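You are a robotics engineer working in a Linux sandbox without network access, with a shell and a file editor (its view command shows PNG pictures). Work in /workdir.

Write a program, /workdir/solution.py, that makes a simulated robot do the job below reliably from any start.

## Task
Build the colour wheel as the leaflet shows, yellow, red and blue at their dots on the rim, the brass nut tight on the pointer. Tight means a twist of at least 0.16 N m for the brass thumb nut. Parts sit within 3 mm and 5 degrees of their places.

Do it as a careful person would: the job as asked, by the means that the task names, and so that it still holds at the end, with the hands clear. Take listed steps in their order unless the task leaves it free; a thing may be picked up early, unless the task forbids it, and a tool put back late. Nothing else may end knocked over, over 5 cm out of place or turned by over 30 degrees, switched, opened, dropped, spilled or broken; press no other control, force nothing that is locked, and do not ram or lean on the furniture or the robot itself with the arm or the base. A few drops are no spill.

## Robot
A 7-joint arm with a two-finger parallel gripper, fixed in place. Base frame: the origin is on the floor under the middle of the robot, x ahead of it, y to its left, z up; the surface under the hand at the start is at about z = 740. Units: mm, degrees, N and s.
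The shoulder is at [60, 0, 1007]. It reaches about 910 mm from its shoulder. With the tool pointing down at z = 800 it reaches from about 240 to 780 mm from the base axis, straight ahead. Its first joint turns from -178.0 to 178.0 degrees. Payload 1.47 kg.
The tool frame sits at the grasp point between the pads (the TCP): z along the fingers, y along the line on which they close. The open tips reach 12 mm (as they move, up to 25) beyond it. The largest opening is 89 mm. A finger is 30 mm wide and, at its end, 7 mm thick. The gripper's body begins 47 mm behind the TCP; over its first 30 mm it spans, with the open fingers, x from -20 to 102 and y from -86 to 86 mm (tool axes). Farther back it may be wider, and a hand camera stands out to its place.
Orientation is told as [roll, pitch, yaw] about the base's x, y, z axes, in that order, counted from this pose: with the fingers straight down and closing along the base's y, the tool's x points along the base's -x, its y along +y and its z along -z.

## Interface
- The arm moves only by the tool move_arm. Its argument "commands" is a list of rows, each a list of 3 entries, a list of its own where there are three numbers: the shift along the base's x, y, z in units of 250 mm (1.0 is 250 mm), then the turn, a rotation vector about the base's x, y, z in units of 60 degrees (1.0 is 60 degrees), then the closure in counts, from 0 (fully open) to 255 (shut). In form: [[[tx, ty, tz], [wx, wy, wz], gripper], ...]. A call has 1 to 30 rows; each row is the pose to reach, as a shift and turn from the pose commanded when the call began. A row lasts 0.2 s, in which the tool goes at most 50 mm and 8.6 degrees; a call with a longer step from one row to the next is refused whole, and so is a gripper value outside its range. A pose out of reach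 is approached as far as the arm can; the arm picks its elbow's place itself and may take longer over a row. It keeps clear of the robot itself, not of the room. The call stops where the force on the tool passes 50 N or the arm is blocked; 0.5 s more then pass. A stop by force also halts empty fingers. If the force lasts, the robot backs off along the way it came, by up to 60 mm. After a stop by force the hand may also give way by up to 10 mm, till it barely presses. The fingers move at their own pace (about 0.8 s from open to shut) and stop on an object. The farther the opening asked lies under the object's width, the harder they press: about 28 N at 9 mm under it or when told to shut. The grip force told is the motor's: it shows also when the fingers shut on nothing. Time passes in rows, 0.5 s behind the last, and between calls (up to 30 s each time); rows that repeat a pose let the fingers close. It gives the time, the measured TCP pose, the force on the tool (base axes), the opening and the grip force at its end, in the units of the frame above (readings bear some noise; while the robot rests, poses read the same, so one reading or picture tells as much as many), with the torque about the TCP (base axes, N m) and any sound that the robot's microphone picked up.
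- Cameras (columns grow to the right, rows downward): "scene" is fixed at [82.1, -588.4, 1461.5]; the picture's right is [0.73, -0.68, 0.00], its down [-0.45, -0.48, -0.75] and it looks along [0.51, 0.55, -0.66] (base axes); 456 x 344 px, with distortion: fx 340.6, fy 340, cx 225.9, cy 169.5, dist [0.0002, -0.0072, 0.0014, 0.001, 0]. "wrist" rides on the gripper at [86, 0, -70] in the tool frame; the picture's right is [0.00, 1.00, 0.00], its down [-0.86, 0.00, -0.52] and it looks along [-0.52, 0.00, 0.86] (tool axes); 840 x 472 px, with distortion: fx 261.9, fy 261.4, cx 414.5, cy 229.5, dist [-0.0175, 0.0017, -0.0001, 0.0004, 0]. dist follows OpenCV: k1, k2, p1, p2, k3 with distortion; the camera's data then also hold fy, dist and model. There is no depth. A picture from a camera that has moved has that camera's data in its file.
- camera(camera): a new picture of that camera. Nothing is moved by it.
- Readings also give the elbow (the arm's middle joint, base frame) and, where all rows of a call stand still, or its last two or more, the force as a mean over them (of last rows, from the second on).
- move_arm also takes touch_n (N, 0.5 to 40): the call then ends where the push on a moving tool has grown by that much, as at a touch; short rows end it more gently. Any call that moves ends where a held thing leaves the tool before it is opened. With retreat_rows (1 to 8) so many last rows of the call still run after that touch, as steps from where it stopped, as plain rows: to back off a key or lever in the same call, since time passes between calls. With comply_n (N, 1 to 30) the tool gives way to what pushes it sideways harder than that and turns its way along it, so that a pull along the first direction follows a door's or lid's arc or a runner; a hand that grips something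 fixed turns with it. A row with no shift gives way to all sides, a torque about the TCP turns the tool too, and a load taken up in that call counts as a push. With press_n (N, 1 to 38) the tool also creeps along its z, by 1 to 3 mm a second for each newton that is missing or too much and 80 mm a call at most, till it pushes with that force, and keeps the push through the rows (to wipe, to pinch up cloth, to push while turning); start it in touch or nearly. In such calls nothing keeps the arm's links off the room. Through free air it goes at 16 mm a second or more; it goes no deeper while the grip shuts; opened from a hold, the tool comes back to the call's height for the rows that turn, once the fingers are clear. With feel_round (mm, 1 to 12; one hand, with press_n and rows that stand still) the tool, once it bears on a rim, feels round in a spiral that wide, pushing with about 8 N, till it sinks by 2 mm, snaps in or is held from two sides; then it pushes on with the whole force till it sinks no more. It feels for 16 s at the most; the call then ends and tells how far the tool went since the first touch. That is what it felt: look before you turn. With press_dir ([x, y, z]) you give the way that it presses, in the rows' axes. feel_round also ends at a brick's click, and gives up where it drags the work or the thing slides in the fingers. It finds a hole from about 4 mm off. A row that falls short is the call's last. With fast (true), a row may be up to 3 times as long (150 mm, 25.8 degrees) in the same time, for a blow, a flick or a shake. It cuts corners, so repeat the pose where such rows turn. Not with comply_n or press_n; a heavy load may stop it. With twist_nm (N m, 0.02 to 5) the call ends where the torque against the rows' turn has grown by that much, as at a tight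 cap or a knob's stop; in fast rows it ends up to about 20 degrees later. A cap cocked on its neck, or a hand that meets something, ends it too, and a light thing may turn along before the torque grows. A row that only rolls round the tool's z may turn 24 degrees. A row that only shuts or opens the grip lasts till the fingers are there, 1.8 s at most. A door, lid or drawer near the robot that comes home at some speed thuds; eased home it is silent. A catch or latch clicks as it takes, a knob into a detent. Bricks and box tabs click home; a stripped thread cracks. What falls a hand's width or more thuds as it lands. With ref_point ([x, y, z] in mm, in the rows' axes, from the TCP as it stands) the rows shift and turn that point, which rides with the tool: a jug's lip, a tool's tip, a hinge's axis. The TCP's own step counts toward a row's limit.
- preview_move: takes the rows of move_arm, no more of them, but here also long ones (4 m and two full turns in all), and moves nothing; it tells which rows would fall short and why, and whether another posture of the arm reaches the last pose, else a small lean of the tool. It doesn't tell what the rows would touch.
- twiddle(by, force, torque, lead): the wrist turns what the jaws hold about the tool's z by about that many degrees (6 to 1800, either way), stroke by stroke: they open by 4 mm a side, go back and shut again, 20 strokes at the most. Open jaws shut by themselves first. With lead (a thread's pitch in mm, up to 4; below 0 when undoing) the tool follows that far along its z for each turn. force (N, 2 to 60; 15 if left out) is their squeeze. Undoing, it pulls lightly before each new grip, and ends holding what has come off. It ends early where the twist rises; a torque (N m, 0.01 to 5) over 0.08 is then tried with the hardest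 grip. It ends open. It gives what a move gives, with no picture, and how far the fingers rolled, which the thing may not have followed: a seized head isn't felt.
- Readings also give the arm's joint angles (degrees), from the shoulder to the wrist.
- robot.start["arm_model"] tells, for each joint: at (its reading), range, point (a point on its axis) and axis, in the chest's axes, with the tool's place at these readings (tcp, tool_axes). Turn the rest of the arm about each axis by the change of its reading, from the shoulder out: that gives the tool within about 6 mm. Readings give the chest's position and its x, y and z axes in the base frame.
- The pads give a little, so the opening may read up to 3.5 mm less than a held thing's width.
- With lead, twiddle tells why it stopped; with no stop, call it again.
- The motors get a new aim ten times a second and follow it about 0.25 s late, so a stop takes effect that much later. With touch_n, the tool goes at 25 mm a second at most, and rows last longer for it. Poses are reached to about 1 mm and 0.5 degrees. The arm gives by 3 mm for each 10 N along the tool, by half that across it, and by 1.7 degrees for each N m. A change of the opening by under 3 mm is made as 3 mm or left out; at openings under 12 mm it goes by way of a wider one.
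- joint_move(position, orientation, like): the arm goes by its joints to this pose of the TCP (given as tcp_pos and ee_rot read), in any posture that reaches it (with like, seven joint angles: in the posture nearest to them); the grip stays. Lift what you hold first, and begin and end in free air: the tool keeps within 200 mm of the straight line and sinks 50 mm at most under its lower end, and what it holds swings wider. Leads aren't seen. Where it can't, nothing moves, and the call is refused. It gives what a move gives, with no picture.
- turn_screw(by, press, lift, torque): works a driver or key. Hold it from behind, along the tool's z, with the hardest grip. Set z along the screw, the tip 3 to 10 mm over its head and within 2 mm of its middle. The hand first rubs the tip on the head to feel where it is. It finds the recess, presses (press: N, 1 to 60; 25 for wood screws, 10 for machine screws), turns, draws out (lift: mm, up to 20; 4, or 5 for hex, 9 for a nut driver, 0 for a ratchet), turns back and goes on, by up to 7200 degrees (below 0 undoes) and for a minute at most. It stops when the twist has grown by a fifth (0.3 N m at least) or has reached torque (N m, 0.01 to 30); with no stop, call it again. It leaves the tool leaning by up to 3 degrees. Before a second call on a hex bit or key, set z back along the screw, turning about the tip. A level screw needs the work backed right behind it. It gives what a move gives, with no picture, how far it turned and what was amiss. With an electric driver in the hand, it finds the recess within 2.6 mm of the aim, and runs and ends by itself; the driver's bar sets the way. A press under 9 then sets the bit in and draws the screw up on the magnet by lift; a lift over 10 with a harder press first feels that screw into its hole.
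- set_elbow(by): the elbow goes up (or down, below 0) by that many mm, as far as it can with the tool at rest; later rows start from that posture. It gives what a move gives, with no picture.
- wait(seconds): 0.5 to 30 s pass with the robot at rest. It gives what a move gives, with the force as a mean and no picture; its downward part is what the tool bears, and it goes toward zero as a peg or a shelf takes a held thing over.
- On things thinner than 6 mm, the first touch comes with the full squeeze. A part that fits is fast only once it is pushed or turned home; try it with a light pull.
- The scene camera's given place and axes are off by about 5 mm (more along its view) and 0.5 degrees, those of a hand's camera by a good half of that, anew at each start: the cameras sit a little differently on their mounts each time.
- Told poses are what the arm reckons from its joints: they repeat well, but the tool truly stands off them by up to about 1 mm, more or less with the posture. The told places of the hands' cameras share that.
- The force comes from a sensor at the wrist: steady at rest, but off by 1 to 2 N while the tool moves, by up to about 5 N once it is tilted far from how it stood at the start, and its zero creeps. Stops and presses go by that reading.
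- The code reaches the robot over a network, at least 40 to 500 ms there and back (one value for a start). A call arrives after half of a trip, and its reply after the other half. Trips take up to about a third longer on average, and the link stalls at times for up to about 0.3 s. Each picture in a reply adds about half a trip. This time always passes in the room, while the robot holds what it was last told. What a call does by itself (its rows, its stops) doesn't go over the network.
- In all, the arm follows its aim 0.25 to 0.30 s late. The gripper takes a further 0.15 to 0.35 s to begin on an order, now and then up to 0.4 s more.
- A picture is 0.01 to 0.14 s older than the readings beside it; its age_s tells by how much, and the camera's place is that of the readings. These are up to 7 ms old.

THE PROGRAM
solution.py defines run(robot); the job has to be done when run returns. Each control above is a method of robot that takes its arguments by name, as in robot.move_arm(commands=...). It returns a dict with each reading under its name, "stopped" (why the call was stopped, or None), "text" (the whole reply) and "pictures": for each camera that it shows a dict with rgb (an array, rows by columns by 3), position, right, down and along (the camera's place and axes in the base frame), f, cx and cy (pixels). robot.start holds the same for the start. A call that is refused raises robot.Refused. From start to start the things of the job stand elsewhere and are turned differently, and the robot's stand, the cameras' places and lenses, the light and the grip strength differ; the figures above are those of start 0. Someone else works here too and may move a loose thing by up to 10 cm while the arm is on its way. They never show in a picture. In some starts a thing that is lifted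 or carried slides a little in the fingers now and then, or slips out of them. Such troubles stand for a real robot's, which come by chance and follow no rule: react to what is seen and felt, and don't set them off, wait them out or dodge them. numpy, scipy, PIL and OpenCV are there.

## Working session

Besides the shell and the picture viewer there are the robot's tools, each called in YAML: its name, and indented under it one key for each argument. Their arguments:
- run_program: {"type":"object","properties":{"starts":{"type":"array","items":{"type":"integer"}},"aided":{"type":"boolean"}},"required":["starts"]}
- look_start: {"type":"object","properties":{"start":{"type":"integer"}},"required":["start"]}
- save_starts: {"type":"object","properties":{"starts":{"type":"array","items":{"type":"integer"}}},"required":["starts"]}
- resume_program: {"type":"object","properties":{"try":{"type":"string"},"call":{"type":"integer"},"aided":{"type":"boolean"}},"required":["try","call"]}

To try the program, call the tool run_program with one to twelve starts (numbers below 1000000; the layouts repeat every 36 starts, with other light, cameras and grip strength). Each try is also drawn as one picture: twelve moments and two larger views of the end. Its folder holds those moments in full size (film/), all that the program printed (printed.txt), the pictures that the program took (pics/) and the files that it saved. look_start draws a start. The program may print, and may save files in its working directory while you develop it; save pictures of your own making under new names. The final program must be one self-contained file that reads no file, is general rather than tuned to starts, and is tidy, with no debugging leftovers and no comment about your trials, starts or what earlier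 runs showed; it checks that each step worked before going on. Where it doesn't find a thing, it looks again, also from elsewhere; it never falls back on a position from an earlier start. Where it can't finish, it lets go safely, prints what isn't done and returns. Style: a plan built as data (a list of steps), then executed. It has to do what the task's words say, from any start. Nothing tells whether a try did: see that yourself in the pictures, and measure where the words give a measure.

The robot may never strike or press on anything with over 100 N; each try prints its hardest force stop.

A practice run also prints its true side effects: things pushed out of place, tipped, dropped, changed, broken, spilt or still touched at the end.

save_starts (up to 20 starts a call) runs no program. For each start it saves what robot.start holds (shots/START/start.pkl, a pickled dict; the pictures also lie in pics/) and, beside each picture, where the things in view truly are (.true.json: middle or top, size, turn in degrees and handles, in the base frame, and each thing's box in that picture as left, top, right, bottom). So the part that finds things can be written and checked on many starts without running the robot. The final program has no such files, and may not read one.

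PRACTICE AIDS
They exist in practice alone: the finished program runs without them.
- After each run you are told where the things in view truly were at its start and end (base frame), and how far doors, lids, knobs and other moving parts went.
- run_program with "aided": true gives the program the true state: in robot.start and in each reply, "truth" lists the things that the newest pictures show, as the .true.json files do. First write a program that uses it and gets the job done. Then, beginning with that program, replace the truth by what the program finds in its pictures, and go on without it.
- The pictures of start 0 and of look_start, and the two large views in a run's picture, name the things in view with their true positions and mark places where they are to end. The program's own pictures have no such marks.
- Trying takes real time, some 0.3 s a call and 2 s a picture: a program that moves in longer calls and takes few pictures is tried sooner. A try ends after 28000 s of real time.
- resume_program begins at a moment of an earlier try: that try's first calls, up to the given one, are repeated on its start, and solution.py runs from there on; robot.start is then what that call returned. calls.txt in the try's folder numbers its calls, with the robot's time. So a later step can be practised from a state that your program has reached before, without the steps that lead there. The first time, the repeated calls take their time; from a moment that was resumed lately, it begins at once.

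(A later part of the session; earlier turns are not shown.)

```bash
cd /workdir; sed -n 1,420p solution.py
```

```text
"""Builds the colour wheel of the leaflet: twelve segments, the sleeve, the pointer and the nut.

Everything is measured with the wrist camera. Each part has an edge model that is fitted to the
pictures, on the table before it is taken and in the hand, together with the disc, before it is
set in. Units are mm, degrees and N; poses are 4 x 4 matrices in the base frame.
"""
from collections import Counter, namedtuple
from contextlib import suppress
from functools import cached_property
from itertools import product

import cv2
import numpy as np
from scipy.spatial.transform import Rotation


class Setback(Exception):
    """An attempt has failed in a way that another look and another go can mend."""


# ---------------------------------------------------------------- geometry

X, Y, Z = np.eye(3)


def frame(rotation=np.eye(3), position=(0, 0, 0)):
    pose = np.eye(4)
    pose[:3, :3], pose[:3, 3] = rotation, position
    return pose


def shift(x=0.0, y=0.0, z=0.0):
    return frame(position=(x, y, z))


def turn(vector):
    """The turn by a rotation vector."""
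    return frame(cv2.Rodrigues(np.radians(np.asarray(vector, float)))[0])


def inverse(pose):
    return frame(pose[:3, :3].T, -pose[:3, :3].T @ pose[:3, 3])


def apply(pose, points):
    return np.asarray(points, float) @ pose[:3, :3].T + pose[:3, 3]


def nudged(pose, step, axes=np.eye(3)):
    """The pose shifted by step[:3] and turned on the spot by step[3:], both in the given axes."""
    step = np.asarray(step, float)
    return frame(turn(axes @ step[3:6])[:3, :3] @ pose[:3, :3], pose[:3, 3] + axes @ step[:3])


def difference(goal, pose):
    """The step that nudges pose to goal."""
    rotation = Rotation.from_matrix(goal[:3, :3] @ pose[:3, :3].T)
    return np.r_[goal[:3, 3] - pose[:3, 3], rotation.as_rotvec(degrees=True)]


def length(vector):
    return np.linalg.norm(vector, axis=-1)


def unit(vector):
    return vector / (length(vector)[..., None] + 1e-12)


def wrapped(angle):
    return (angle + 180) % 360 - 180


def heading(vector):
    return np.degrees(np.arctan2(vector[1], vector[0]))


def angle_between(first, second):
    return np.degrees(np.arccos(np.clip(first @ second, -1, 1)))


def swing(source, target):
    """The rotation vector of the shortest turn from one unit vector to another."""
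    return unit(np.cross(source, target)) * angle_between(source, target)


def arc(radius, angles, z=0.0):
    angles = np.radians(angles)
    return np.c_[radius * np.cos(angles), radius * np.sin(angles), np.full(len(angles), float(z))]


def ring(radius, z=0.0, count=36):
    return arc(radius, np.arange(count) * 360 / count, z)


def corners(box):
    return np.stack(np.meshgrid(*box), -1).reshape(-1, 3).astype(float)


def ramp(values, zero, one):
    return np.clip((values - zero) / (one - zero), 0, 1)


def disk(radius):
    return cv2.getStructuringElement(cv2.MORPH_ELLIPSE, (2 * int(radius) + 1,) * 2)


# ---------------------------------------------------------------- the hand and the arm's reach

TIP = 25.0                  # the half-shut fingers end this far beyond the TCP
DOWN = frame(np.diag([-1.0, 1.0, -1.0]))
CAMERA = frame(np.array([[0, -0.8559, -0.5171], [1, 0, 0], [0, -0.5171, 0.8559]]), (86.3, 0, -69.5))
BODY_BOXES = [((-38, 38), (-60, 60), (-150, -47)),
              ((38, 108), (-30, 30), (-110, -52)),
              ((-55, 55), (-55, 55), (-300, -150))]

TABLE_HEIGHT = 740.0
SHOULDER = np.array([60.0, 0.0, 1007.0])
UPPER_ARM, FOREARM, WRIST_OFFSET, HAND_LENGTH = 297.7, 351.2, 76.0, 247.0


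def finger_boxes(opening):
    """Both fingers and their links as (x, y, z) ranges in the tool frame."""
    half = opening / 2
    sections = [(15, half, half + 7, 5, TIP), (15, half, half + 12, -17, 5),
                (17, half - 1, half + 19, -28, -17), (17, half - 1, half + 46, -50, -28)]
    return [((-depth, depth), sorted((side * inner, side * outer)), (back, front))
            for depth, inner, outer, back, front in sections for side in (-1, 1)]


def distance_to(boxes, points):
    """The least distance between some boxes and some points."""
    boxes, points = np.array(boxes, float), points[:, None]
    gaps = np.maximum(boxes[..., 0] - points, points - boxes[..., 1]).clip(0)
    return length(gaps).min(initial=np.inf)


def posture(tool):
    """The joint angles, roughly, that reach a pose with the elbow up; None if out of reach."""
    across, along = tool[:3, 0], tool[:3, 2]
    flange = tool[:3, 3] - HAND_LENGTH * along - SHOULDER
    forearm = unit(flange * [1, 1, 0])
    for _ in range(4):
        bend = unit(forearm - along * (forearm @ along))
        wrist = flange - WRIST_OFFSET * bend
        outward, span = unit(wrist * [1, 1, 0]), np.clip(length(wrist), 100, 645)
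        at_shoulder, at_elbow = (np.degrees(np.arccos((a * a + b * b - c * c) / (2 * a * b)))
                                 for a, b, c in ((UPPER_ARM, span, FOREARM),
                                                 (UPPER_ARM, FOREARM, span)))
        shoulder = angle_between(unit(wrist), Z) - at_shoulder - 10.2
        elbow = 202.9 - at_elbow
        forearm = apply(turn(np.cross(Z, outward) * (shoulder + elbow)), Z)
    pitch = angle_between(forearm, along)
    roll = np.degrees(np.arctan2(along @ np.cross(bend, across), bend @ across))
    twist = angle_between(unit(np.cross(forearm, along)), np.cross(Z, outward))
    if 142 < length(wrist) < 630 and pitch > 12 and twist < 100 and abs(roll) < 153:
        return [float(angle) for angle in (heading(wrist), shoulder, 0, elbow, 0, pitch, roll)]
    return None


def to_polar(tool):
    """A tool pose as azimuth, radius, height, two leans and a spin (0: the camera is outermost)."""
    offset = tool[:3, 3] - SHOULDER
    local = turn(-Z * heading(offset)) @ tool
    lean = swing(-Z, local[:3, 2])
    spin = heading((turn(-lean) @ local)[:3, 0])
    return np.r_[heading(offset), length(offset[:2]), tool[2, 3], lean[:2], spin]


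def from_polar(azimuth, radius, z, sideways, inwards, spin):
    return (shift(*SHOULDER[:2]) @ turn(Z * azimuth) @ shift(radius, 0, z)
            @ turn((sideways, inwards, 0)) @ turn(Z * (spin + 180)) @ DOWN)


def rows_needed(start, goal):
    step = difference(goal, start)
    return max(length(step[:3]) / 45, length(step[3:]) / 8)


def eased(rows):
    """Shares of a way that takes so many full rows, for a gentle start and end."""
    return (1 - np.cos(np.linspace(0, np.pi, int(1.6 * rows) + 3)[1:])) / 2


def steps_to(start, goal, count):
    """The poses of a straight move at an even pace."""
    return [nudged(start, difference(goal, start) * k / count) for k in range(1, count + 1)]


def line(start, goal):
    """The poses of a straight move that starts and ends gently."""
    step = difference(goal, start)
    return [nudged(start, share * step) for share in eased(rows_needed(start, goal))]


# ---------------------------------------------------------------- pictures

Paint = namedtuple("Paint", "hue saturation value tolerance")   # value: as a share of white

WOOD = Paint(29, 0.52, 0.75, 6)
BRASS = Paint(42, 0.62, 0.80, 7)
PAINTS = {
    "large yellow": Paint(47, 0.79, 1.05, 7), "pale yellow": Paint(50, 0.34, 1.08, 10),
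    "large orange": Paint(24, 0.73, 1.14, 7), "pale orange": Paint(29, 0.42, 1.05, 8),
    "large red": Paint(1, 0.71, 0.88, 9), "pale red": Paint(5, 0.36, 1.05, 11),
    "large purple": Paint(269, 0.53, 0.70, 16), "pale purple": Paint(273, 0.25, 0.94, 20),
    "large blue": Paint(223, 0.68, 0.86, 14), "pale blue": Paint(215, 0.33, 1.01, 16),
    "large green": Paint(130, 0.55, 0.66, 20), "pale green": Paint(112, 0.24, 0.94, 28),
}


def rgb_of(paint):
    return cv2.cvtColor(np.float32([[paint[:3]]]), cv2.COLOR_HSV2RGB)[0, 0]


def chroma_of(paint):
    """The paint's colour less its grey part."""
    return rgb_of(paint) - rgb_of(paint).mean()


def white_of(picture):
    """The colour that white has in this light, from the nearly grey pixels."""
    pixels = picture["rgb"][:300:3, ::3].reshape(-1, 3).astype(np.float32)
    top = pixels.max(1)
    grey = pixels[(pixels.min(1) > 0.7 * top) & (top > 60) & (top < 250)]
    cast = np.median(grey / grey.mean(1, keepdims=True), 0)
    return cast * np.percentile(pixels.mean(1), 80)


def told_pose(picture):
    u, _, vt = np.linalg.svd(np.c_[picture["right"], picture["down"], picture["along"]])
    return frame(u @ vt, picture["position"])


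class Chart:
    """A square grid on a level plane: rows run along x and columns along y."""

    def __init__(self, centre, half_size, pitch):
        self.pitch, self.z = pitch, centre[2]
        self.xs, self.ys = (centre[k] + np.arange(-half_size[k], half_size[k] + 1e-6, pitch)
                            for k in range(2))
        x, y = np.meshgrid(self.xs, self.ys, indexing="ij")
        self.points = np.stack([x, y, np.full_like(x, self.z)], -1)


class View:
    """A picture of the wrist camera with the poses that camera and tool had."""

    def __init__(self, picture, camera, tool, opening, white):
        self.camera, self.tool, self.opening = camera, tool, opening
        self.focal = np.array([picture["f"], picture.get("fy", picture["f"])])
        self.centre = np.array([picture["cx"], picture["cy"]])
        self.lens = np.array(picture.get("dist", np.zeros(5)), float)
        self.size = picture["rgb"].shape[:2]
        self.set_colours(cv2.GaussianBlur(picture["rgb"] / white, (0, 0), 0.7))

    def set_colours(self, rgb):
        self.rgb, self.maps = np.float32(rgb), {}
        self.grey, self.hsv = self.rgb.mean(2), cv2.split(cv2.cvtColor(self.rgb, cv2.COLOR_RGB2HSV))

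    @property
    def eye(self):
        return self.camera[:3, 3]

    def project(self, points):
        local = (points - self.eye) @ self.camera[:3, :3]
        depth = np.maximum(local[..., 2], 1.0)
        x, y = (np.clip(local[..., k] / depth, -2.5, 2.5) for k in range(2))
        k1, k2, p1, p2, k3 = self.lens
        r2 = x * x + y * y
        gain = 1 + r2 * (k1 + r2 * (k2 + r2 * k3))
        u = x * gain + 2 * p1 * x * y + p2 * (r2 + 2 * x * x)
        v = y * gain + 2 * p2 * x * y + p1 * (r2 + 2 * y * y)
        return np.stack([u, v], -1) * self.focal + self.centre

    def ground(self, pixel, z):
        """The point at height z that a pixel shows."""
        flat = (np.array([[pixel]], float) - self.centre) / self.focal
        ray = self.camera[:3, :3] @ np.r_[cv2.undistortPoints(flat, np.eye(3), self.lens)[0, 0], 1]
        return self.eye + ray * (z - self.eye[2]) / min(ray[2], -1e-3)

    @staticmethod
    def sample(image, pixels, outside=0.0, order=cv2.INTER_LINEAR):
        grid = np.float32(pixels).reshape(len(pixels), -1, 2)
        values = cv2.remap(image, grid, None, order, borderValue=(outside,) * 4)
        return values.reshape(pixels.shape[:-1] + image.shape[2:])

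    def hull(self, points):
        """The indices of the points that make up their convex outline in the picture."""
        return cv2.convexHull(np.float32(self.project(points)), returnPoints=False).ravel()

    def stencil(self, polygons, margin=0):
        """1 inside the given polygons of the room, else 0."""
        mask = np.zeros(self.size, np.uint8)
        for polygon in polygons:
            cv2.fillPoly(mask, [np.int32(self.project(polygon) * 16)], 1, shift=4)
        return np.float32(cv2.dilate(mask, disk(margin)) if margin else mask)

    @cached_property
    def hand(self):
        """1 where the hand hides the room."""
        solids = [apply(self.tool, corners(box)) for box in finger_boxes(self.opening)]
        solids.append(apply(self.tool, corners(((-20, 20), (-90, 90), (-70, -43)))))
        return self.stencil([solid[self.hull(solid)] for solid in solids], 2)

    def tint(self, direction):
        """How much of a colour direction each pixel has."""
        key = tuple(direction)
        if key not in self.maps:
            self.maps[key] = self.rgb @ np.float32(unit(direction))
        return self.maps[key]

    def likeness(self, paint):
        """0 to 1 for each pixel: whether it shows this paint, lit or shaded."""
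        if paint not in self.maps:
            hue, saturation, value = self.hsv
            share = saturation / paint.saturation
            match = (ramp(abs(wrapped(hue - paint.hue)), 1.5 * paint.tolerance, paint.tolerance)
                     * ramp(share, 0.45, 0.7) * ramp(share, 2.1, 1.7)
                     * ramp(share * value / paint.value, 0.15, 0.3))
            self.maps[paint] = np.float32(match)
        return self.maps[paint]

    def blackness(self):
        """0 to 1 for each pixel: whether it shows something colourless and darker than the mat."""
        if "black" not in self.maps:
            _, saturation, value = self.hsv
            self.maps["black"] = np.float32(ramp(value, 0.50, 0.25) * ramp(saturation, 0.35, 0.2))
        return self.maps["black"]


# ---------------------------------------------------------------- fitting edge models

# Model points, their outward normals in the picture, and an image that falls off across them.
Edges = namedtuple("Edges", "points normals image")
Fit = namedtuple("Fit", "pose quality")

FROM_AFAR = ((10, False), (7, False), (4, False), (2.5, True), (1.5, True))
FROM_NEARBY = FROM_AFAR[2:]


def curve_edges(view, pose, points, outward, image):
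    """Edges along a level curve of a model."""
    here = view.project(apply(pose, points))
    ahead = unit(view.project(apply(pose, points + 0.2 * np.cross(outward, Z))) - here)
    normals = ahead[:, ::-1] * [-1, 1]
    side = np.sum((view.project(apply(pose, points + 0.2 * outward)) - here) * normals, 1)
    return Edges(points, normals * np.sign(side)[:, None], image)


def outline_edges(view, pose, solid, image, spacing=2.5):
    """Edges along the silhouette of a convex solid."""
    loop = solid[view.hull(apply(pose, solid))]
    loop = np.r_[loop, loop[:1]]
    pixels = view.project(apply(pose, loop))
    steps = np.diff(pixels, axis=0)
    run = np.r_[0, np.cumsum(length(steps))]
    marks = np.arange(spacing / 2, run[-1], spacing)
    side = np.searchsorted(run, marks) - 1
    share = (marks - run[side]) / (run[side + 1] - run[side])
    normals = unit(steps[side])[:, ::-1] * [-1, 1]
    normals *= np.sign(np.sum((pixels[side] - pixels.mean(0)) * normals, 1))[:, None]
    return Edges(loop[side] + share[:, None] * (loop[side + 1] - loop[side]), normals, image)


def chosen(edges, keep):
    return Edges(edges.points[keep], edges.normals[keep], edges.image)


def unhidden(view, pose, edges, mask):
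    """The edges that lie in the picture and off the mask."""
    if not len(edges.points):
        return edges
    return chosen(edges, view.sample(mask, view.project(apply(pose, edges.points)), 1.0) < 0.01)


def match_edges(view, pose, edges, reach):
    """For each edge point the steepest fall of its image within reach pixels along the normal."""
    pixels = view.project(apply(pose, edges.points))
    offsets = np.arange(-reach - 1, reach + 1.01, 0.5)
    lines = pixels[:, None] + offsets[:, None] * edges.normals[:, None]
    along = edges.normals[:, None, ::-1] * [-1, 1]
    profile = sum(view.sample(edges.image, lines + k * along, order=cv2.INTER_CUBIC)
                  for k in (-1, 0, 1)) / 3
    fall, offsets = profile[:, :-2] - profile[:, 2:], offsets[1:-1]
    peaks = (fall[:, 1:-1] >= fall[:, :-2]) & (fall[:, 1:-1] > fall[:, 2:])
    merit = peaks * fall[:, 1:-1] * (1 - 0.3 * (offsets[1:-1] / reach) ** 2)
    best, rows = merit.argmax(1) + 1, np.arange(len(pixels))
    before, peak, after = (fall[rows, best + k] for k in (-1, 0, 1))
    offset = offsets[best] + 0.25 * (after - before) / np.maximum(2 * peak - before - after, 1e-6)
    found = merit.max(1) > max(0.25 * np.percentile(peak, 75), 0.008)
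    targets = pixels + offset[:, None] * edges.normals
    return edges.points[found], edges.normals[found], targets[found]


def fit_model(shape, views, place, spread, stages, blind=None):
    """Finds the x for which place(x, view) lays the shape's edges on those of the views.

    spread tells how far each entry of x is expected from zero. Returns x and the share of the
    visible edge points that were met.
    """
    spread = np.asarray(spread, float)
    x, quality = np.zeros(len(spread)), 0.0
    for reach, fine in stages:
        matches, visible = [], 0
        for view in views:
            pose = place(x, view)
            mask = view.hand if blind is None else np.maximum(view.hand, blind)
            sets = [unhidden(view, pose, edges, mask) for edges in shape.edges(view, pose, fine)]
            visible += sum(len(edges.points) for edges in sets)
            found = [match_edges(view, pose, edges, reach) for edges in sets if len(edges.points)]
            if found:
                matches.append((view, *map(np.concatenate, zip(*found))))
        if sum(len(match[1]) for match in matches) < 12:
            return x, 0.0

        def misses(guess):
            return np.concatenate([
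                np.sum((view.project(apply(place(guess, view), points)) - targets) * normals, 1)
                for view, points, normals, targets in matches])
```

```bash
cd /workdir; sed -n 420,1000p solution.py
```

```text
        miss = misses(x)
        slopes = np.array([(misses(x + step) - miss) / 0.01 for step in 0.01 * np.eye(len(x))]).T
        for _ in range(4):
            weighted = slopes.T / (1 + (3 * miss / reach) ** 2)
            x = x - np.linalg.solve(weighted @ slopes + np.diag(spread ** -2),
                                    weighted @ miss + x / spread ** 2)
            miss = misses(x)
        quality = np.sum(np.exp(-0.5 * (miss / 0.75) ** 2)) / visible
    return x, quality


def fit_pose(shape, views, guess, spread, stages=FROM_AFAR, axes=np.eye(3), blind=None):
    """The pose near guess that suits the views best."""
    x, quality = fit_model(shape, views, lambda x, _: nudged(guess, x, axes), spread, stages, blind)
    return Fit(nudged(guess, x, axes), quality)


def best_of(fits):
    return max(fits, key=lambda fit: fit.quality, default=Fit(None, 0.0))


def match_template(image, chart, outline, turns, count=4):
    """The places (score, pose) where a flat outline covers a bright patch of a chart's image."""
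    radius = int(length(outline[:, :2]).max() / chart.pitch) + 5
    slack = radius // 2
    kernels = []
    for angle in turns:
        inside = np.zeros((2 * radius + 1,) * 2, np.uint8)
        polygon = apply(turn(Z * angle), outline)[:, 1::-1] / chart.pitch + radius
        cv2.fillPoly(inside, [np.int32(polygon * 16)], 1, shift=4)
        border = cv2.dilate(inside, disk(4)) - cv2.dilate(inside, disk(1))
        kernels.append(np.float32(inside / inside.sum() - border / border.sum()))
    density = (cv2.filter2D(image, -1, kernels[0]) if len(kernels) == 1
               else cv2.GaussianBlur(image, (0, 0), radius / 2.5))
    padded = np.pad(image, radius + slack)
    places = []
    for _ in range(count):
        row, column = np.unravel_index(density.argmax(), density.shape)
        if density[row, column] < 0.03:
            break
        cv2.circle(density, (int(column), int(row)), radius, 0, -1)
        size = 2 * (radius + slack) + 1
        window = padded[row:row + size, column:column + size]
        scores = np.array([cv2.matchTemplate(window, kernel, cv2.TM_CCORR) for kernel in kernels])
        k, i, j = np.unravel_index(scores.argmax(), scores.shape)
        position = chart.points[row, column] + chart.pitch * np.array([i - slack, j - slack, 0])
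        places.append((scores.max(), shift(*position) @ turn(Z * turns[k])))
    return places


# ---------------------------------------------------------------- the things on the bench

def prism(outline, bottom, top, layers=2):
    return np.concatenate([outline + Z * z for z in np.linspace(bottom, top, layers)])


def between(start, end, count):
    return np.linspace(start, end, count + 2)[1:-1]


def polygon(vertices, spacing):
    """Points on the sides of a counter-clockwise polygon, and the outward normals there."""
    vertices = np.array([(x, y, 0.0) for x, y in vertices])
    sides = list(zip(vertices, np.roll(vertices, -1, 0)))
    points = [between(start, end, int(length(end - start) / spacing)) for start, end in sides]
    normals = [unit(np.cross(end - start, Z)) for start, end in sides]
    return np.concatenate(points), np.repeat(normals, [len(side) for side in points], 0)


class Board:
    """The dark work board under the disc. The origin lies in the middle of its top."""

    HALF_SIZE, THICKNESS = (160, 440), 9.0
    UNDER_DISC = shift(22, 0, -23)

    def __init__(self):
        x, y = self.HALF_SIZE
        self.outline, self.outward = polygon([(x, -y), (x, y), (-x, y), (-x, -y)], 8)
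        # The hand keeps off the leaflet that leans behind the board and off the wall at its left.
        leaflet = [(x + 28 + 0.3 * z, across, z)
                   for across in range(-345, 346, 15) for z in range(0, 330, 15)]
        wall = [(along, y + 210, z) for along in range(-400, 300, 25) for z in range(0, 500, 25)]
        self.surroundings = np.array(leaflet + wall, float)

    def edges(self, view, pose, fine):
        return [curve_edges(view, pose, self.outline, self.outward, view.tint(-np.ones(3)))]


class Disc:
    """The origin lies in the middle, level with the ribs; x points to the yellow dot."""

    RADIUS, POCKET_DEPTH, POST_HEIGHT = 135.0, 7.0, 52.0
    DOTS = {"large yellow": 0, "large blue": 120, "large red": -120}

    def __init__(self):
        points, outward = [], []
        for sector in range(0, 360, 60):
            for radius, sense, count in ((self.RADIUS, 1, 14), (120.7, -1, 12), (74.9, 1, 8),
                                         (70.8, -1, 8), (27, 1, 4)):
                angles = sector + between(-26, 26, count)
                points.append(arc(radius, angles))
                outward.append(arc(sense, angles))
            for side in (-1, 1):
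                rib = turn(Z * (sector + 30))
                radii = np.r_[between(28, 69, 6), between(76, 119, 6)]
                points.append(apply(rib, np.outer(radii, X) + 2.0 * side * Y))
                outward.append(apply(rib, np.tile(side * Y, (len(radii), 1))))
        self.points, self.outward = np.concatenate(points), np.concatenate(outward)
        self.cloud = np.r_[self.points, prism(ring(self.RADIUS, 0, 120), -20, 0, 3),
                           prism(ring(4, 0, 6), 0, self.POST_HEIGHT, 14)]

    def edges(self, view, pose, fine):
        return [curve_edges(view, pose, self.points, self.outward, view.grey)]

    def dot_strength(self, view, pose):
        """0 to 3: how clearly the three dots show at their places."""
        dots = {name: apply(pose, arc(128, [angle]) + ring(2.5, 0, 6))
                for name, angle in self.DOTS.items()}
        return sum(view.sample(view.likeness(PAINTS[name]), view.project(dot)).mean()
                   for name, dot in dots.items())

    def sighting(self, view, chart):
        """Where on a chart a view shows the bright rim, turned by its dots; else None."""
        image = view.sample(view.grey, view.project(chart.points))
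        reach = int(150 / chart.pitch)
        radii = length(np.mgrid[-reach:reach + 1, -reach:reach + 1].T * chart.pitch)
        rim, beyond = abs(radii - 128) < 6, abs(radii - 143) < 6
        contrast = cv2.filter2D(image, -1, np.float32(rim / rim.sum() - beyond / beyond.sum()))
        centre = chart.points[np.unravel_index(contrast.argmax(), contrast.shape)]
        poses = [shift(*centre) @ turn(Z * angle) for angle in np.arange(0, 360, 1.5)]
        pose = max(poses, key=lambda pose: self.dot_strength(view, pose))
        return pose if self.dot_strength(view, pose) > 1.0 else None


# tool: its pose in the frame of a part; width and opening: between the fingers, shut and on their
# way; exact: whether the part can be set in from this grasp.
Grasp = namedtuple("Grasp", "tool width opening exact cost")


class Part:
    """A loose part, whose z axis points up when it is seated. Each kind has:

    solids       convex point sets that make it up
    outline      its shape from above, and the turns at which to look for that
    rests        the ways in which it may lie
    symmetries   the turns that leave it as it is
    width        what the fingers measure when they hold it
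    holds        leans of the tool against its axis, each with the x and z of the fingertips
    spins        the turns of the tool about its axis with which it can be held
    pinches      other places to take it: points of its surface, and the line to close along
    seat         its place in the frame of the disc
    entry        how far above the seat it first meets the ribs or the post
    thread       how far above the seat it stays until it is screwed down
    play         how far it may be off its seat sideways
    most_lean    the greatest lean of a hold from which it can be set in
    can_lie      whether it is round and may lie on its side
    """

    pose, seated, fast = None, False, False
    views = ()      # the pictures that show it where it lies now
    turns, spins, poor_spins = [0], [0], []
    rests = symmetries = [np.eye(4)]
    can_lie, play, thread, most_lean = False, 0.05, 0.0, 10

    @cached_property
    def cloud(self):
        return np.concatenate(self.solids)

    @cached_property
    def radius(self):
        return length(self.cloud[:, :2]).max()

    @cached_property
    def grasps(self):
        return [Grasp(turn(Z * spin) @ shift(x=sense * x, z=z) @ turn(-Y * sense * lean) @ DOWN
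                      @ shift(z=-TIP), self.width, self.width + 19, lean <= self.most_lean,
                      0.08 * lean + (abs(spin) in self.poor_spins))
                for lean, x, z in self.holds for spin in self.spins
                for sense in ((1, -1) if lean else (1,))]

    def makeshifts(self):
        """Grasps that serve to get it out of a bad spot or pose."""
        grasps = []
        for (points, closing), angle in product(self.pinches, range(0, 360, 15)):
            axes = turn(swing(Y, closing)) @ turn(Y * angle)
            if (self.pose @ axes)[2, 2] > -0.4:
                continue
            cloud, points = apply(axes.T, self.cloud), apply(axes.T, points)
            one, other = points[points[:, 1].argmax()], points[points[:, 1].argmin()]
            width, (x, y, _) = (one - other)[1], (one + other) / 2
            skew = angle_between(unit(one - other), Y)
            for offset, depth in product((0, -10, 10), (8, 4)):
                tip = np.array([x + offset, y, max(one[2], other[2]) + depth])
                local = cloud - tip
                covered = local[(abs(local[:, 0]) < 16) & (local[:, 2] < 1)]
                if np.all(abs(covered[:, 1]) < width / 2 + 2) and np.all(covered[:, 2] > -50):
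                    cost = 0.08 * skew + 0.1 * abs(offset) + 0.4 * (8 - depth)
                    grasps += [Grasp(axes @ shift(*tip - TIP * Z) @ turn(Z * spin), width,
                                     width + gap, False, cost + 0.6 * (11 - gap))
                               for spin in (0, 180) for gap in (11, 5)]
        return grasps

    def restings(self):
        """Ways to put it down, the most useful first. A flat part let go aslant falls flat."""
        aslant = turn(-Y * 45) @ turn(-Z * heading(self.pose[2]))
        return [np.eye(4), turn(Y * 90) if self.can_lie else aslant, frame(self.pose[:3, :3])]

    def is_edge_on(self, view, pose):
        return not self.can_lie and abs(unit(apply(inverse(pose), view.eye))[2]) < 0.3

    def likeness(self, view):
        return view.likeness(self.paint)

    def image(self, view, fine):
        return view.tint(chroma_of(self.paint)) if fine else self.likeness(view)

    def sightings(self, view, chart):
        """Places (score, pose) on a chart where a view shows a patch of its colour and size."""
        image = view.sample(self.likeness(view) * (1 - view.hand), view.project(chart.points))
        return match_template(image, chart, self.outline, self.turns)

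    def silhouette(self, view, pose, solids=None):
        placed = [apply(pose, solid) for solid in solids or self.solids]
        return [solid[view.hull(solid)] for solid in placed]

    def hole_edges(self, view, pose, radius, z):
        """The rim of a dark hole in the end face at z, if that face is turned to the camera."""
        seen = np.sign(z) * unit(apply(inverse(pose), view.eye) - Z * z)[2] > 0.35
        edges = curve_edges(view, pose, ring(radius, z, 24), ring(-1, 0, 24), view.grey)
        return chosen(edges, np.full(24, seen))

    def plate_edges(self, view, pose, fine, top, foot):
        """The silhouette of a plate: the farther rim where its wall faces the camera."""
        eye = apply(inverse(pose), view.eye)
        facing = np.sum((eye - self.outline) * self.outward, 1) > 0
        upper, lower = (self.outline + Z * z for z in ((top, foot) if eye[2] > 0 else (foot, top)))
        edges = curve_edges(view, pose, np.where(facing[:, None], lower, upper), self.outward,
                            self.image(view, fine))
        wall = view.project(apply(pose, upper)) - view.project(apply(pose, lower))
        wall = abs(np.sum(wall * edges.normals, 1))
        blurred = facing & (wall > 0.8) & (wall < 3.5)
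        return chosen(edges, ~(blurred & fine))


class Segment(Part):
    """The origin lies at the foot of the knob; x points away from the middle of the wheel."""

    RADII = {"large": (76.0, 98.0, 120.0), "pale": (28.0, 49.0, 70.0)}      # inner, knob, outer
    HEADINGS = {"yellow": 0, "orange": -60, "red": -120, "purple": 180, "blue": 120, "green": 60}
    # With these spins the fingers hide much of the plate from the camera.
    POOR_SPINS = {"large": (15, 105, 135, 150), "pale": (0, 30, 105, 120, 135, 150, 165)}
    THICKNESS, INSET = 9.8, 2.8

    width, entry, play = 12.8, Disc.POCKET_DEPTH, 0.3
    holds = [(0, 0, 1.8), (10, 2, 4.4), (19, 5, 6.7), (28, 7, 8.8), (42, 9, 11.8)]
    turns, spins = range(0, 360, 10), range(-165, 181, 15)
    rests = [np.eye(4)] + [turn(axis) for axis in np.r_[ring(16, 0, 5), ring(38, 0, 6)]]

    def __init__(self, name):
        size, colour = name.split()
        inner, knob, outer = self.RADII[size]
        self.name, self.paint, self.poor_spins = name, PAINTS[name], self.POOR_SPINS[size]
        self.seat = (turn(Z * self.HEADINGS[colour])
                     @ shift(x=knob, z=self.THICKNESS - Disc.POCKET_DEPTH))

        def rim(radius, shares):
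            return arc(radius, shares * (30 - np.degrees(np.arcsin(self.INSET / radius))))

        far, near = (between(-1, 1, int(radius / 2.5)) for radius in (outer, inner))
        left, right = (between(*(rim(radius, np.array([side]))[0] for radius in (outer, inner)), 16)
                       for side in (1, -1))
        self.outline = np.r_[rim(outer, far), left, rim(inner, -near), right[::-1]] - knob * X
        self.outward = np.r_[unit(rim(outer, far)), arc(1, [120] * 16),
                             -unit(rim(inner, -near)), arc(1, [-120] * 16)]
        self.tops = [np.concatenate([rim(radius, np.linspace(start, start + 0.5, 4))
                                     for radius in np.linspace(inner, outer, 5)]) - knob * X
                     for start in (-1, -0.5, 0, 0.5)]
        self.knob = np.r_[prism(ring(6.4, 0, 28), 0, 13, 3), ring(4, 17.4, 28)]
        self.solids = [prism(top, -self.THICKNESS, 0) for top in self.tops] + [self.knob]
        faces = [point - 6 * normal for point, normal in zip(self.outline[::5], self.outward[::5])]
        self.pinches = [(prism(point[None], -self.THICKNESS, 0), Z) for point in faces]
        for angle, roll in product((0, -12, 12), (10, -10, 25, -25, 40, -40)):
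            rims = np.r_[arc(inner, [angle]), arc(outer, [angle])] - knob * X
            self.pinches.append((prism(rims, -self.THICKNESS, 0),
                                 apply(turn(Z * angle) @ turn(Y * roll), X)))

    def restings(self):
        """If it can't be turned knob up, it is easiest to take again with its outer rim raised."""
        *knob_up, as_it_is = super().restings()
        return [*knob_up, turn(-Y * 35) @ turn(X * 180), as_it_is]

    def knob_contrast(self, view, pose):
        """How much the place of the knob stands out from the plate, were it knob up."""
        knob = view.stencil(self.silhouette(view, pose, [self.knob])) * (1 - view.hand)
        plate = view.stencil(self.silhouette(view, pose, self.tops)) * (1 - view.hand)
        knob, plate = view.rgb[knob * plate > 0], view.rgb[plate > knob]
        if min(len(knob), len(plate)) < 15:
            return None
        paint = np.median(plate, 0)
        return np.percentile(length(knob - paint), 35) / length(paint)

    def silhouette(self, view, pose, solids=None):
        exposed = self.tops + [self.knob] if self.seated else None
        return super().silhouette(view, pose, solids or exposed)

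    def edges(self, view, pose, fine):
        rim = self.plate_edges(view, pose, fine, -0.8, -1.3 if self.seated else -8.7)
        if apply(inverse(pose), view.eye)[2] < 0:
            return [rim]
        behind_knob = view.stencil(self.silhouette(view, pose, [self.knob]), 2)
        sets = [unhidden(view, pose, rim, behind_knob)]
        if fine:
            contrast = 0.75 * rgb_of(WOOD) - rgb_of(self.paint)
            knob = outline_edges(view, pose, self.knob, view.tint(contrast))
            plate = cv2.erode(view.stencil(self.silhouette(view, pose, self.tops)), disk(3))
            sets.append(unhidden(view, pose, knob, 1 - plate))
        return sets


class Sleeve(Part):
    """The origin lies in its middle."""

    name, paint, can_lie = "sleeve", WOOD, True
    solids, outline = [prism(ring(11, 0, 48), -14.5, 14.5, 4)], ring(13)
    rests = [np.eye(4)] + [turn(Z * angle) @ turn(Y * 90) for angle in range(0, 180, 30)]
    symmetries = [turn(Z * angle) @ turn(X * flip)
                  for flip in (0, 180) for angle in range(0, 360, 30)]
    holds = [(0, 0, -3.5), (10, 0, -3), (19, 0, -2), (30, -3.5, -4.5), (60, 1.7, 3), (90, 5, 0)]
    pinches = [(np.outer((-14.5, 14.5), Z), Z)] + [
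        (np.outer((-11, 11), closing) + Z * z, closing)
        for closing in arc(1, range(0, 180, 15)) for z in (-7, 7)]
    width, seat, entry = 21.9, shift(z=14.5), Disc.POST_HEIGHT

    def edges(self, view, pose, fine):
        sets = [outline_edges(view, pose, self.solids[0], self.image(view, fine))]
        if fine and not self.seated:
            sets += [self.hole_edges(view, pose, 4.3, z) for z in (-14.5, 14.5)]
        return sets


class Pointer(Part):
    """The origin lies in the middle of its hole; x runs along it."""

    name = "pointer"
    outline, outward = polygon([(100, 0), (20, 12), (-20, 12), (-100, 0), (-20, -12), (20, -12)], 3)
    solids = [prism(outline, -4, 4)]
    turns, symmetries = range(0, 180, 4), [turn(axis * 180) for axis in (0 * X, X, Y, Z)]
    rests = [np.eye(4), turn(Y * 8), turn(-Y * 8)] + [
        shift(x=x) @ turn(X * roll) for x in (0, -20, 20) for roll in (90, 45, -45)]
    holds = [(0, 0, -2.2), (19, 0, 2.7)]
    pinches = [(np.array([(x, y, -4), (x, y, 4)]), Z) for x in range(-60, 61, 15) for y in (-4, 4)]
    # From edge to edge, or from corner to corner if it lies rolled against something.
    pinches += [(np.array([(x, -y, low), (x, y, high)]), apply(turn(X * roll), Y))
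                for x, y in ((0, 12), (-45, 10.3), (45, 10.3), (-70, 6.5), (70, 6.5))
                for roll, low, high in ((0, -2, -2), (0, 2, 2), (15, -4, 4), (-15, 4, -4),
                                        (30, -4, 4), (-30, 4, -4), (45, -4, 4), (-45, 4, -4))]
    width, seat, entry = 24.0, shift(z=29 + 4) @ turn(Z * 90), Disc.POST_HEIGHT - 29

    def likeness(self, view):
        return view.blackness()

    def image(self, view, fine):
        return view.tint(-np.ones(3))

    def edges(self, view, pose, fine):
        if self.is_edge_on(view, pose):
            return [outline_edges(view, pose, self.cloud, self.image(view, fine))]
        sets = [self.plate_edges(view, pose, fine, 3.5, -3.6)]
        if fine and not self.seated:
            sets += [self.hole_edges(view, pose, 4.2, z) for z in (-4, 4)]
        return sets


class Nut(Part):
    """The origin lies in the middle of its eight-lobed head; the shank points down."""

    LOBES = np.arange(22.5, 360, 45)

    name, paint, can_lie = "nut", BRASS, True
    solids = [np.r_[prism(arc(12.6, LOBES), -6, 6.3, 3), arc(11.7, LOBES, 7.1), ring(7, 7.9, 16)],
              prism(ring(7, 0, 32), -13, -6)]
    outline = ring(13)
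    rests = ([turn(Z * angle) @ turn(Y * pitch) for pitch in (0, 180) for angle in (0, 22)]
             + [turn(Z * angle) @ turn(Y * 90) for angle in range(0, 360, 30)])
    symmetries = [turn(Z * angle) for angle in range(0, 360, 45)]
    holds = [(0, 0, -3.5), (10, 0, -3), (19, 0, -2), (30, -2.5, -3.5), (60, 2.5, 2), (90, 5, 0),
             (120, 3, -6.5), (180, 0, -4)]
    pinches = [(np.outer((-13, 7.9), Z), Z)] + [
        (np.outer((-12.3, 12.3), closing), closing) for closing in arc(1, range(0, 180, 15))]
    width, seat, entry = 25.0, shift(z=29 + 8 + 13), Disc.POST_HEIGHT - 29 - 8
    thread, most_lean = 7.5, 0

    def edges(self, view, pose, fine):
        sets = [unhidden(view, pose, outline_edges(view, pose, solid, self.image(view, fine)),
                         view.stencil(self.silhouette(view, pose, [other])))
                for solid, other in (self.solids, self.solids[::-1])]
        if fine:
            sets.append(self.hole_edges(view, pose, 4.0, -13))
        return sets


# ---------------------------------------------------------------- the robot

OPENINGS = (0, 8, 13.9, 22.8, 32.8, 46.8, 68, 88.7)
CLOSURES = (255, 230, 215, 190, 160, 120, 60, 0)


class Arm:
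    """The robot's controls, with poses in the frame in which its camera's place is told."""

    def __init__(self, robot):
        self.robot, self.closure = robot, 0
        self.mount, self.white = np.eye(4), None
        camera = told_pose(robot.start["pictures"]["wrist"])
        self.offset = (camera @ inverse(CAMERA))[:3, 3] - robot.start["tcp_pos"]
        self.read(robot.start)

    def read(self, reply):
        rotation = Rotation.from_euler("xyz", reply["ee_rot"], degrees=True).as_matrix()
        self.pose = frame(rotation, reply["tcp_pos"] + self.offset) @ DOWN
        self.opening, self.joints = reply["width"], np.array(reply["joint angles"])
        self.torque = np.array(reply["torque"])
        return reply

    def follow(self, poses, **limits):
        """Passes through the poses, one to a row. Returns why it stopped short, or None."""
        start = self.pose
        poses = [pose for before, after in zip([start] + poses, poses)
                 for pose in steps_to(before, after, int(rows_needed(before, after)) + 1)]
        for first in range(0, len(poses), 21):
            chunk = poses[first:first + 21]
            steps = [difference(pose, start) for pose in chunk]
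            rows = [[(step[:3] / 250).tolist(), (step[3:] / 60).tolist(), self.closure]
                    for step in steps]
            reply = self.read(self.robot.move_arm(commands=rows, **limits))
            start = chunk[-1]
            if reply["stopped"] or rows_needed(self.pose, start) > 0.25:
                return reply["stopped"] or "the pose is out of reach"
        return None

    def move(self, poses):
        """Passes through the poses and comes to rest."""
        stop = self.follow(poses + poses[-1:])
        if stop:
            raise Setback(f"a move ended early: {stop}")

    def settle(self, goal):
        """Goes straight to the goal and takes out what the arm is left off by."""
        self.move(line(self.pose, goal))
        for _ in range(2):
            if length(difference(goal, self.pose)[:2]) > 0.2:
                self.move([goal])

    def feel(self, goal, pace, force=4.0):
        """Goes straight to the goal, so many mm to a row. Returns whether it met something."""
        step = difference(goal, self.pose)
        count = int(max(length(step[:3]) / pace, length(step[3:]))) + 1
        return self.follow(steps_to(self.pose, goal, count), touch_n=force) is not None

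    def wriggle(self, width):
        """Presses down and feels round until what it holds sinks and bears again."""
        self.read(self.robot.move_arm(commands=[[[0, 0, 0], [0, 0, 0], self.closure]] * 5,
                                      press_n=5, press_dir=[0, 0, -1], feel_round=width))

    def grip(self, opening):
        self.closure = round(np.interp(opening, OPENINGS, CLOSURES))
        self.read(self.robot.move_arm(commands=[[[0, 0, 0], [0, 0, 0], self.closure]] * 2))

    def twist(self, torque, pitch):
        """Screws on what is between the fingers. Returns whether that came to a stop."""
        reply = self.read(self.robot.twiddle(by=1800, force=15, torque=torque, lead=pitch))
        self.closure = round(np.interp(self.opening, OPENINGS, CLOSURES))
        return reply["stopped"] is not None

    def nip_up(self, torque):
        """Turns an upright nut on in short steps until it bears a torque. Returns what it bore."""
        opening, idle = self.opening, self.torque[2]
        self.grip(0)
        for _ in range(3):
            self.follow(steps_to(self.pose, self.pose @ turn(Z * 8), 2))
            borne = self.torque[2] - idle
            if borne >= torque:
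                break
        self.grip(opening)
        return borne

    def swing_to(self, goal):
        """Goes by the joints, which also brings the elbow back up."""
        angles = Rotation.from_matrix((goal @ DOWN)[:3, :3]).as_euler("xyz", degrees=True)
        self.read(self.robot.joint_move(position=(goal[:3, 3] - self.offset).tolist(),
                                        orientation=angles.tolist(), like=posture(goal)))

    def raise_elbow(self):
        """Brings the elbow back up if it has wandered to a side."""
        joints = posture(self.pose)
        if joints and (abs(self.joints[2]) > 40 or abs(self.joints[6] - joints[6]) > 15):
            pose = self.pose
            self.swing_to(pose)
            self.move(line(self.pose, pose))

    def look(self):
        picture = self.robot.camera(camera="wrist")["pictures"]["wrist"]
        if self.white is None:
            self.white = white_of(picture)
        camera = told_pose(picture)
        self.pose = camera @ inverse(CAMERA)
        return View(picture, camera @ self.mount, self.pose, self.opening, self.white)


# ---------------------------------------------------------------- what is where

LOOSE = (8, 8, 8, 5, 5, 15)     # how far a loose part is expected from a guess


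class Bench:
    """The poses of the board, the disc and the parts, kept up to date from pictures."""

    def __init__(self):
        self.board, self.disc = Board(), Disc()
        self.board_pose = self.disc_pose = None
        parts = [Segment(name) for name in PAINTS] + [Sleeve(), Pointer(), Nut()]
        self.parts = {part.name: part for part in parts}
        self.cradles = np.empty((0, 3))

    def seat_of(self, part):
        return self.disc_pose @ part.seat

    def cover(self, view, extra=()):
        """A mask of the seated parts and of some more (part, pose)."""
        things = [(part, part.pose) for part in self.parts.values() if part.seated] + list(extra)
        return view.stencil([piece for part, pose in things
                             for piece in part.silhouette(view, pose)], 1)

    def bleach(self, view):
        """Takes the colour out of the seated segments, so that a part lying on them stands out."""
        rgb = view.rgb.copy()
        for part in self.parts.values():
            if part.seated and isinstance(part, Segment):
                inside = view.stencil(part.silhouette(view, part.pose), 2) > view.hand
                painted = view.rgb[inside & (part.likeness(view) > 0.5)]
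                if len(painted):
                    paint = np.median(painted, 0)
                    shade = np.clip(view.rgb[inside] @ paint / (paint @ paint), 0.85, 1.1)
                    share = ramp(length(view.rgb[inside] - np.outer(shade, paint)), 0.22, 0.1)
                    rgb[inside] += share[:, None] * (view.grey[inside, None] - rgb[inside])
        view.set_colours(rgb)

    def move_disc(self, pose):
        for part in self.parts.values():
            if part.seated:
                part.pose = pose @ inverse(self.disc_pose) @ part.pose
        self.disc_pose = pose

    def track_disc(self, view, extra=()):
        """Fits the disc anew near its last place. Returns whether it is there."""
        for stages in (FROM_NEARBY, FROM_AFAR):
            fit = fit_pose(self.disc, [view], self.disc_pose, (5, 5, 0.3, 0.15, 0.15, 2), stages,
                           blind=self.cover(view, extra))
            if fit.quality > 0.6:
                self.move_disc(fit.pose)
                return True
        return False

    def find_disc(self, view):
        """Looks for the disc all over a view. Returns whether it is there."""
        if self.disc_pose is not None and self.track_disc(view):
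            return True
        guess = self.disc.sighting(view, Chart((600, 0, TABLE_HEIGHT + 32), (400, 650), 3))
        if guess is None:
            return False
        fit = fit_pose(self.disc, [view], guess, (5, 5, 3, 0.3, 0.3, 3))
        if fit.quality > 0.5:
            self.move_disc(fit.pose)
        return fit.quality > 0.5

    def calibrate(self, views):
        """Fits the disc, and the error of the camera's mount, which it returns."""
        def place(x, view):
            error = view.camera @ inverse(nudged(np.eye(4), x[6:])) @ inverse(view.camera)
            return error @ nudged(self.disc_pose, x[:6])
```

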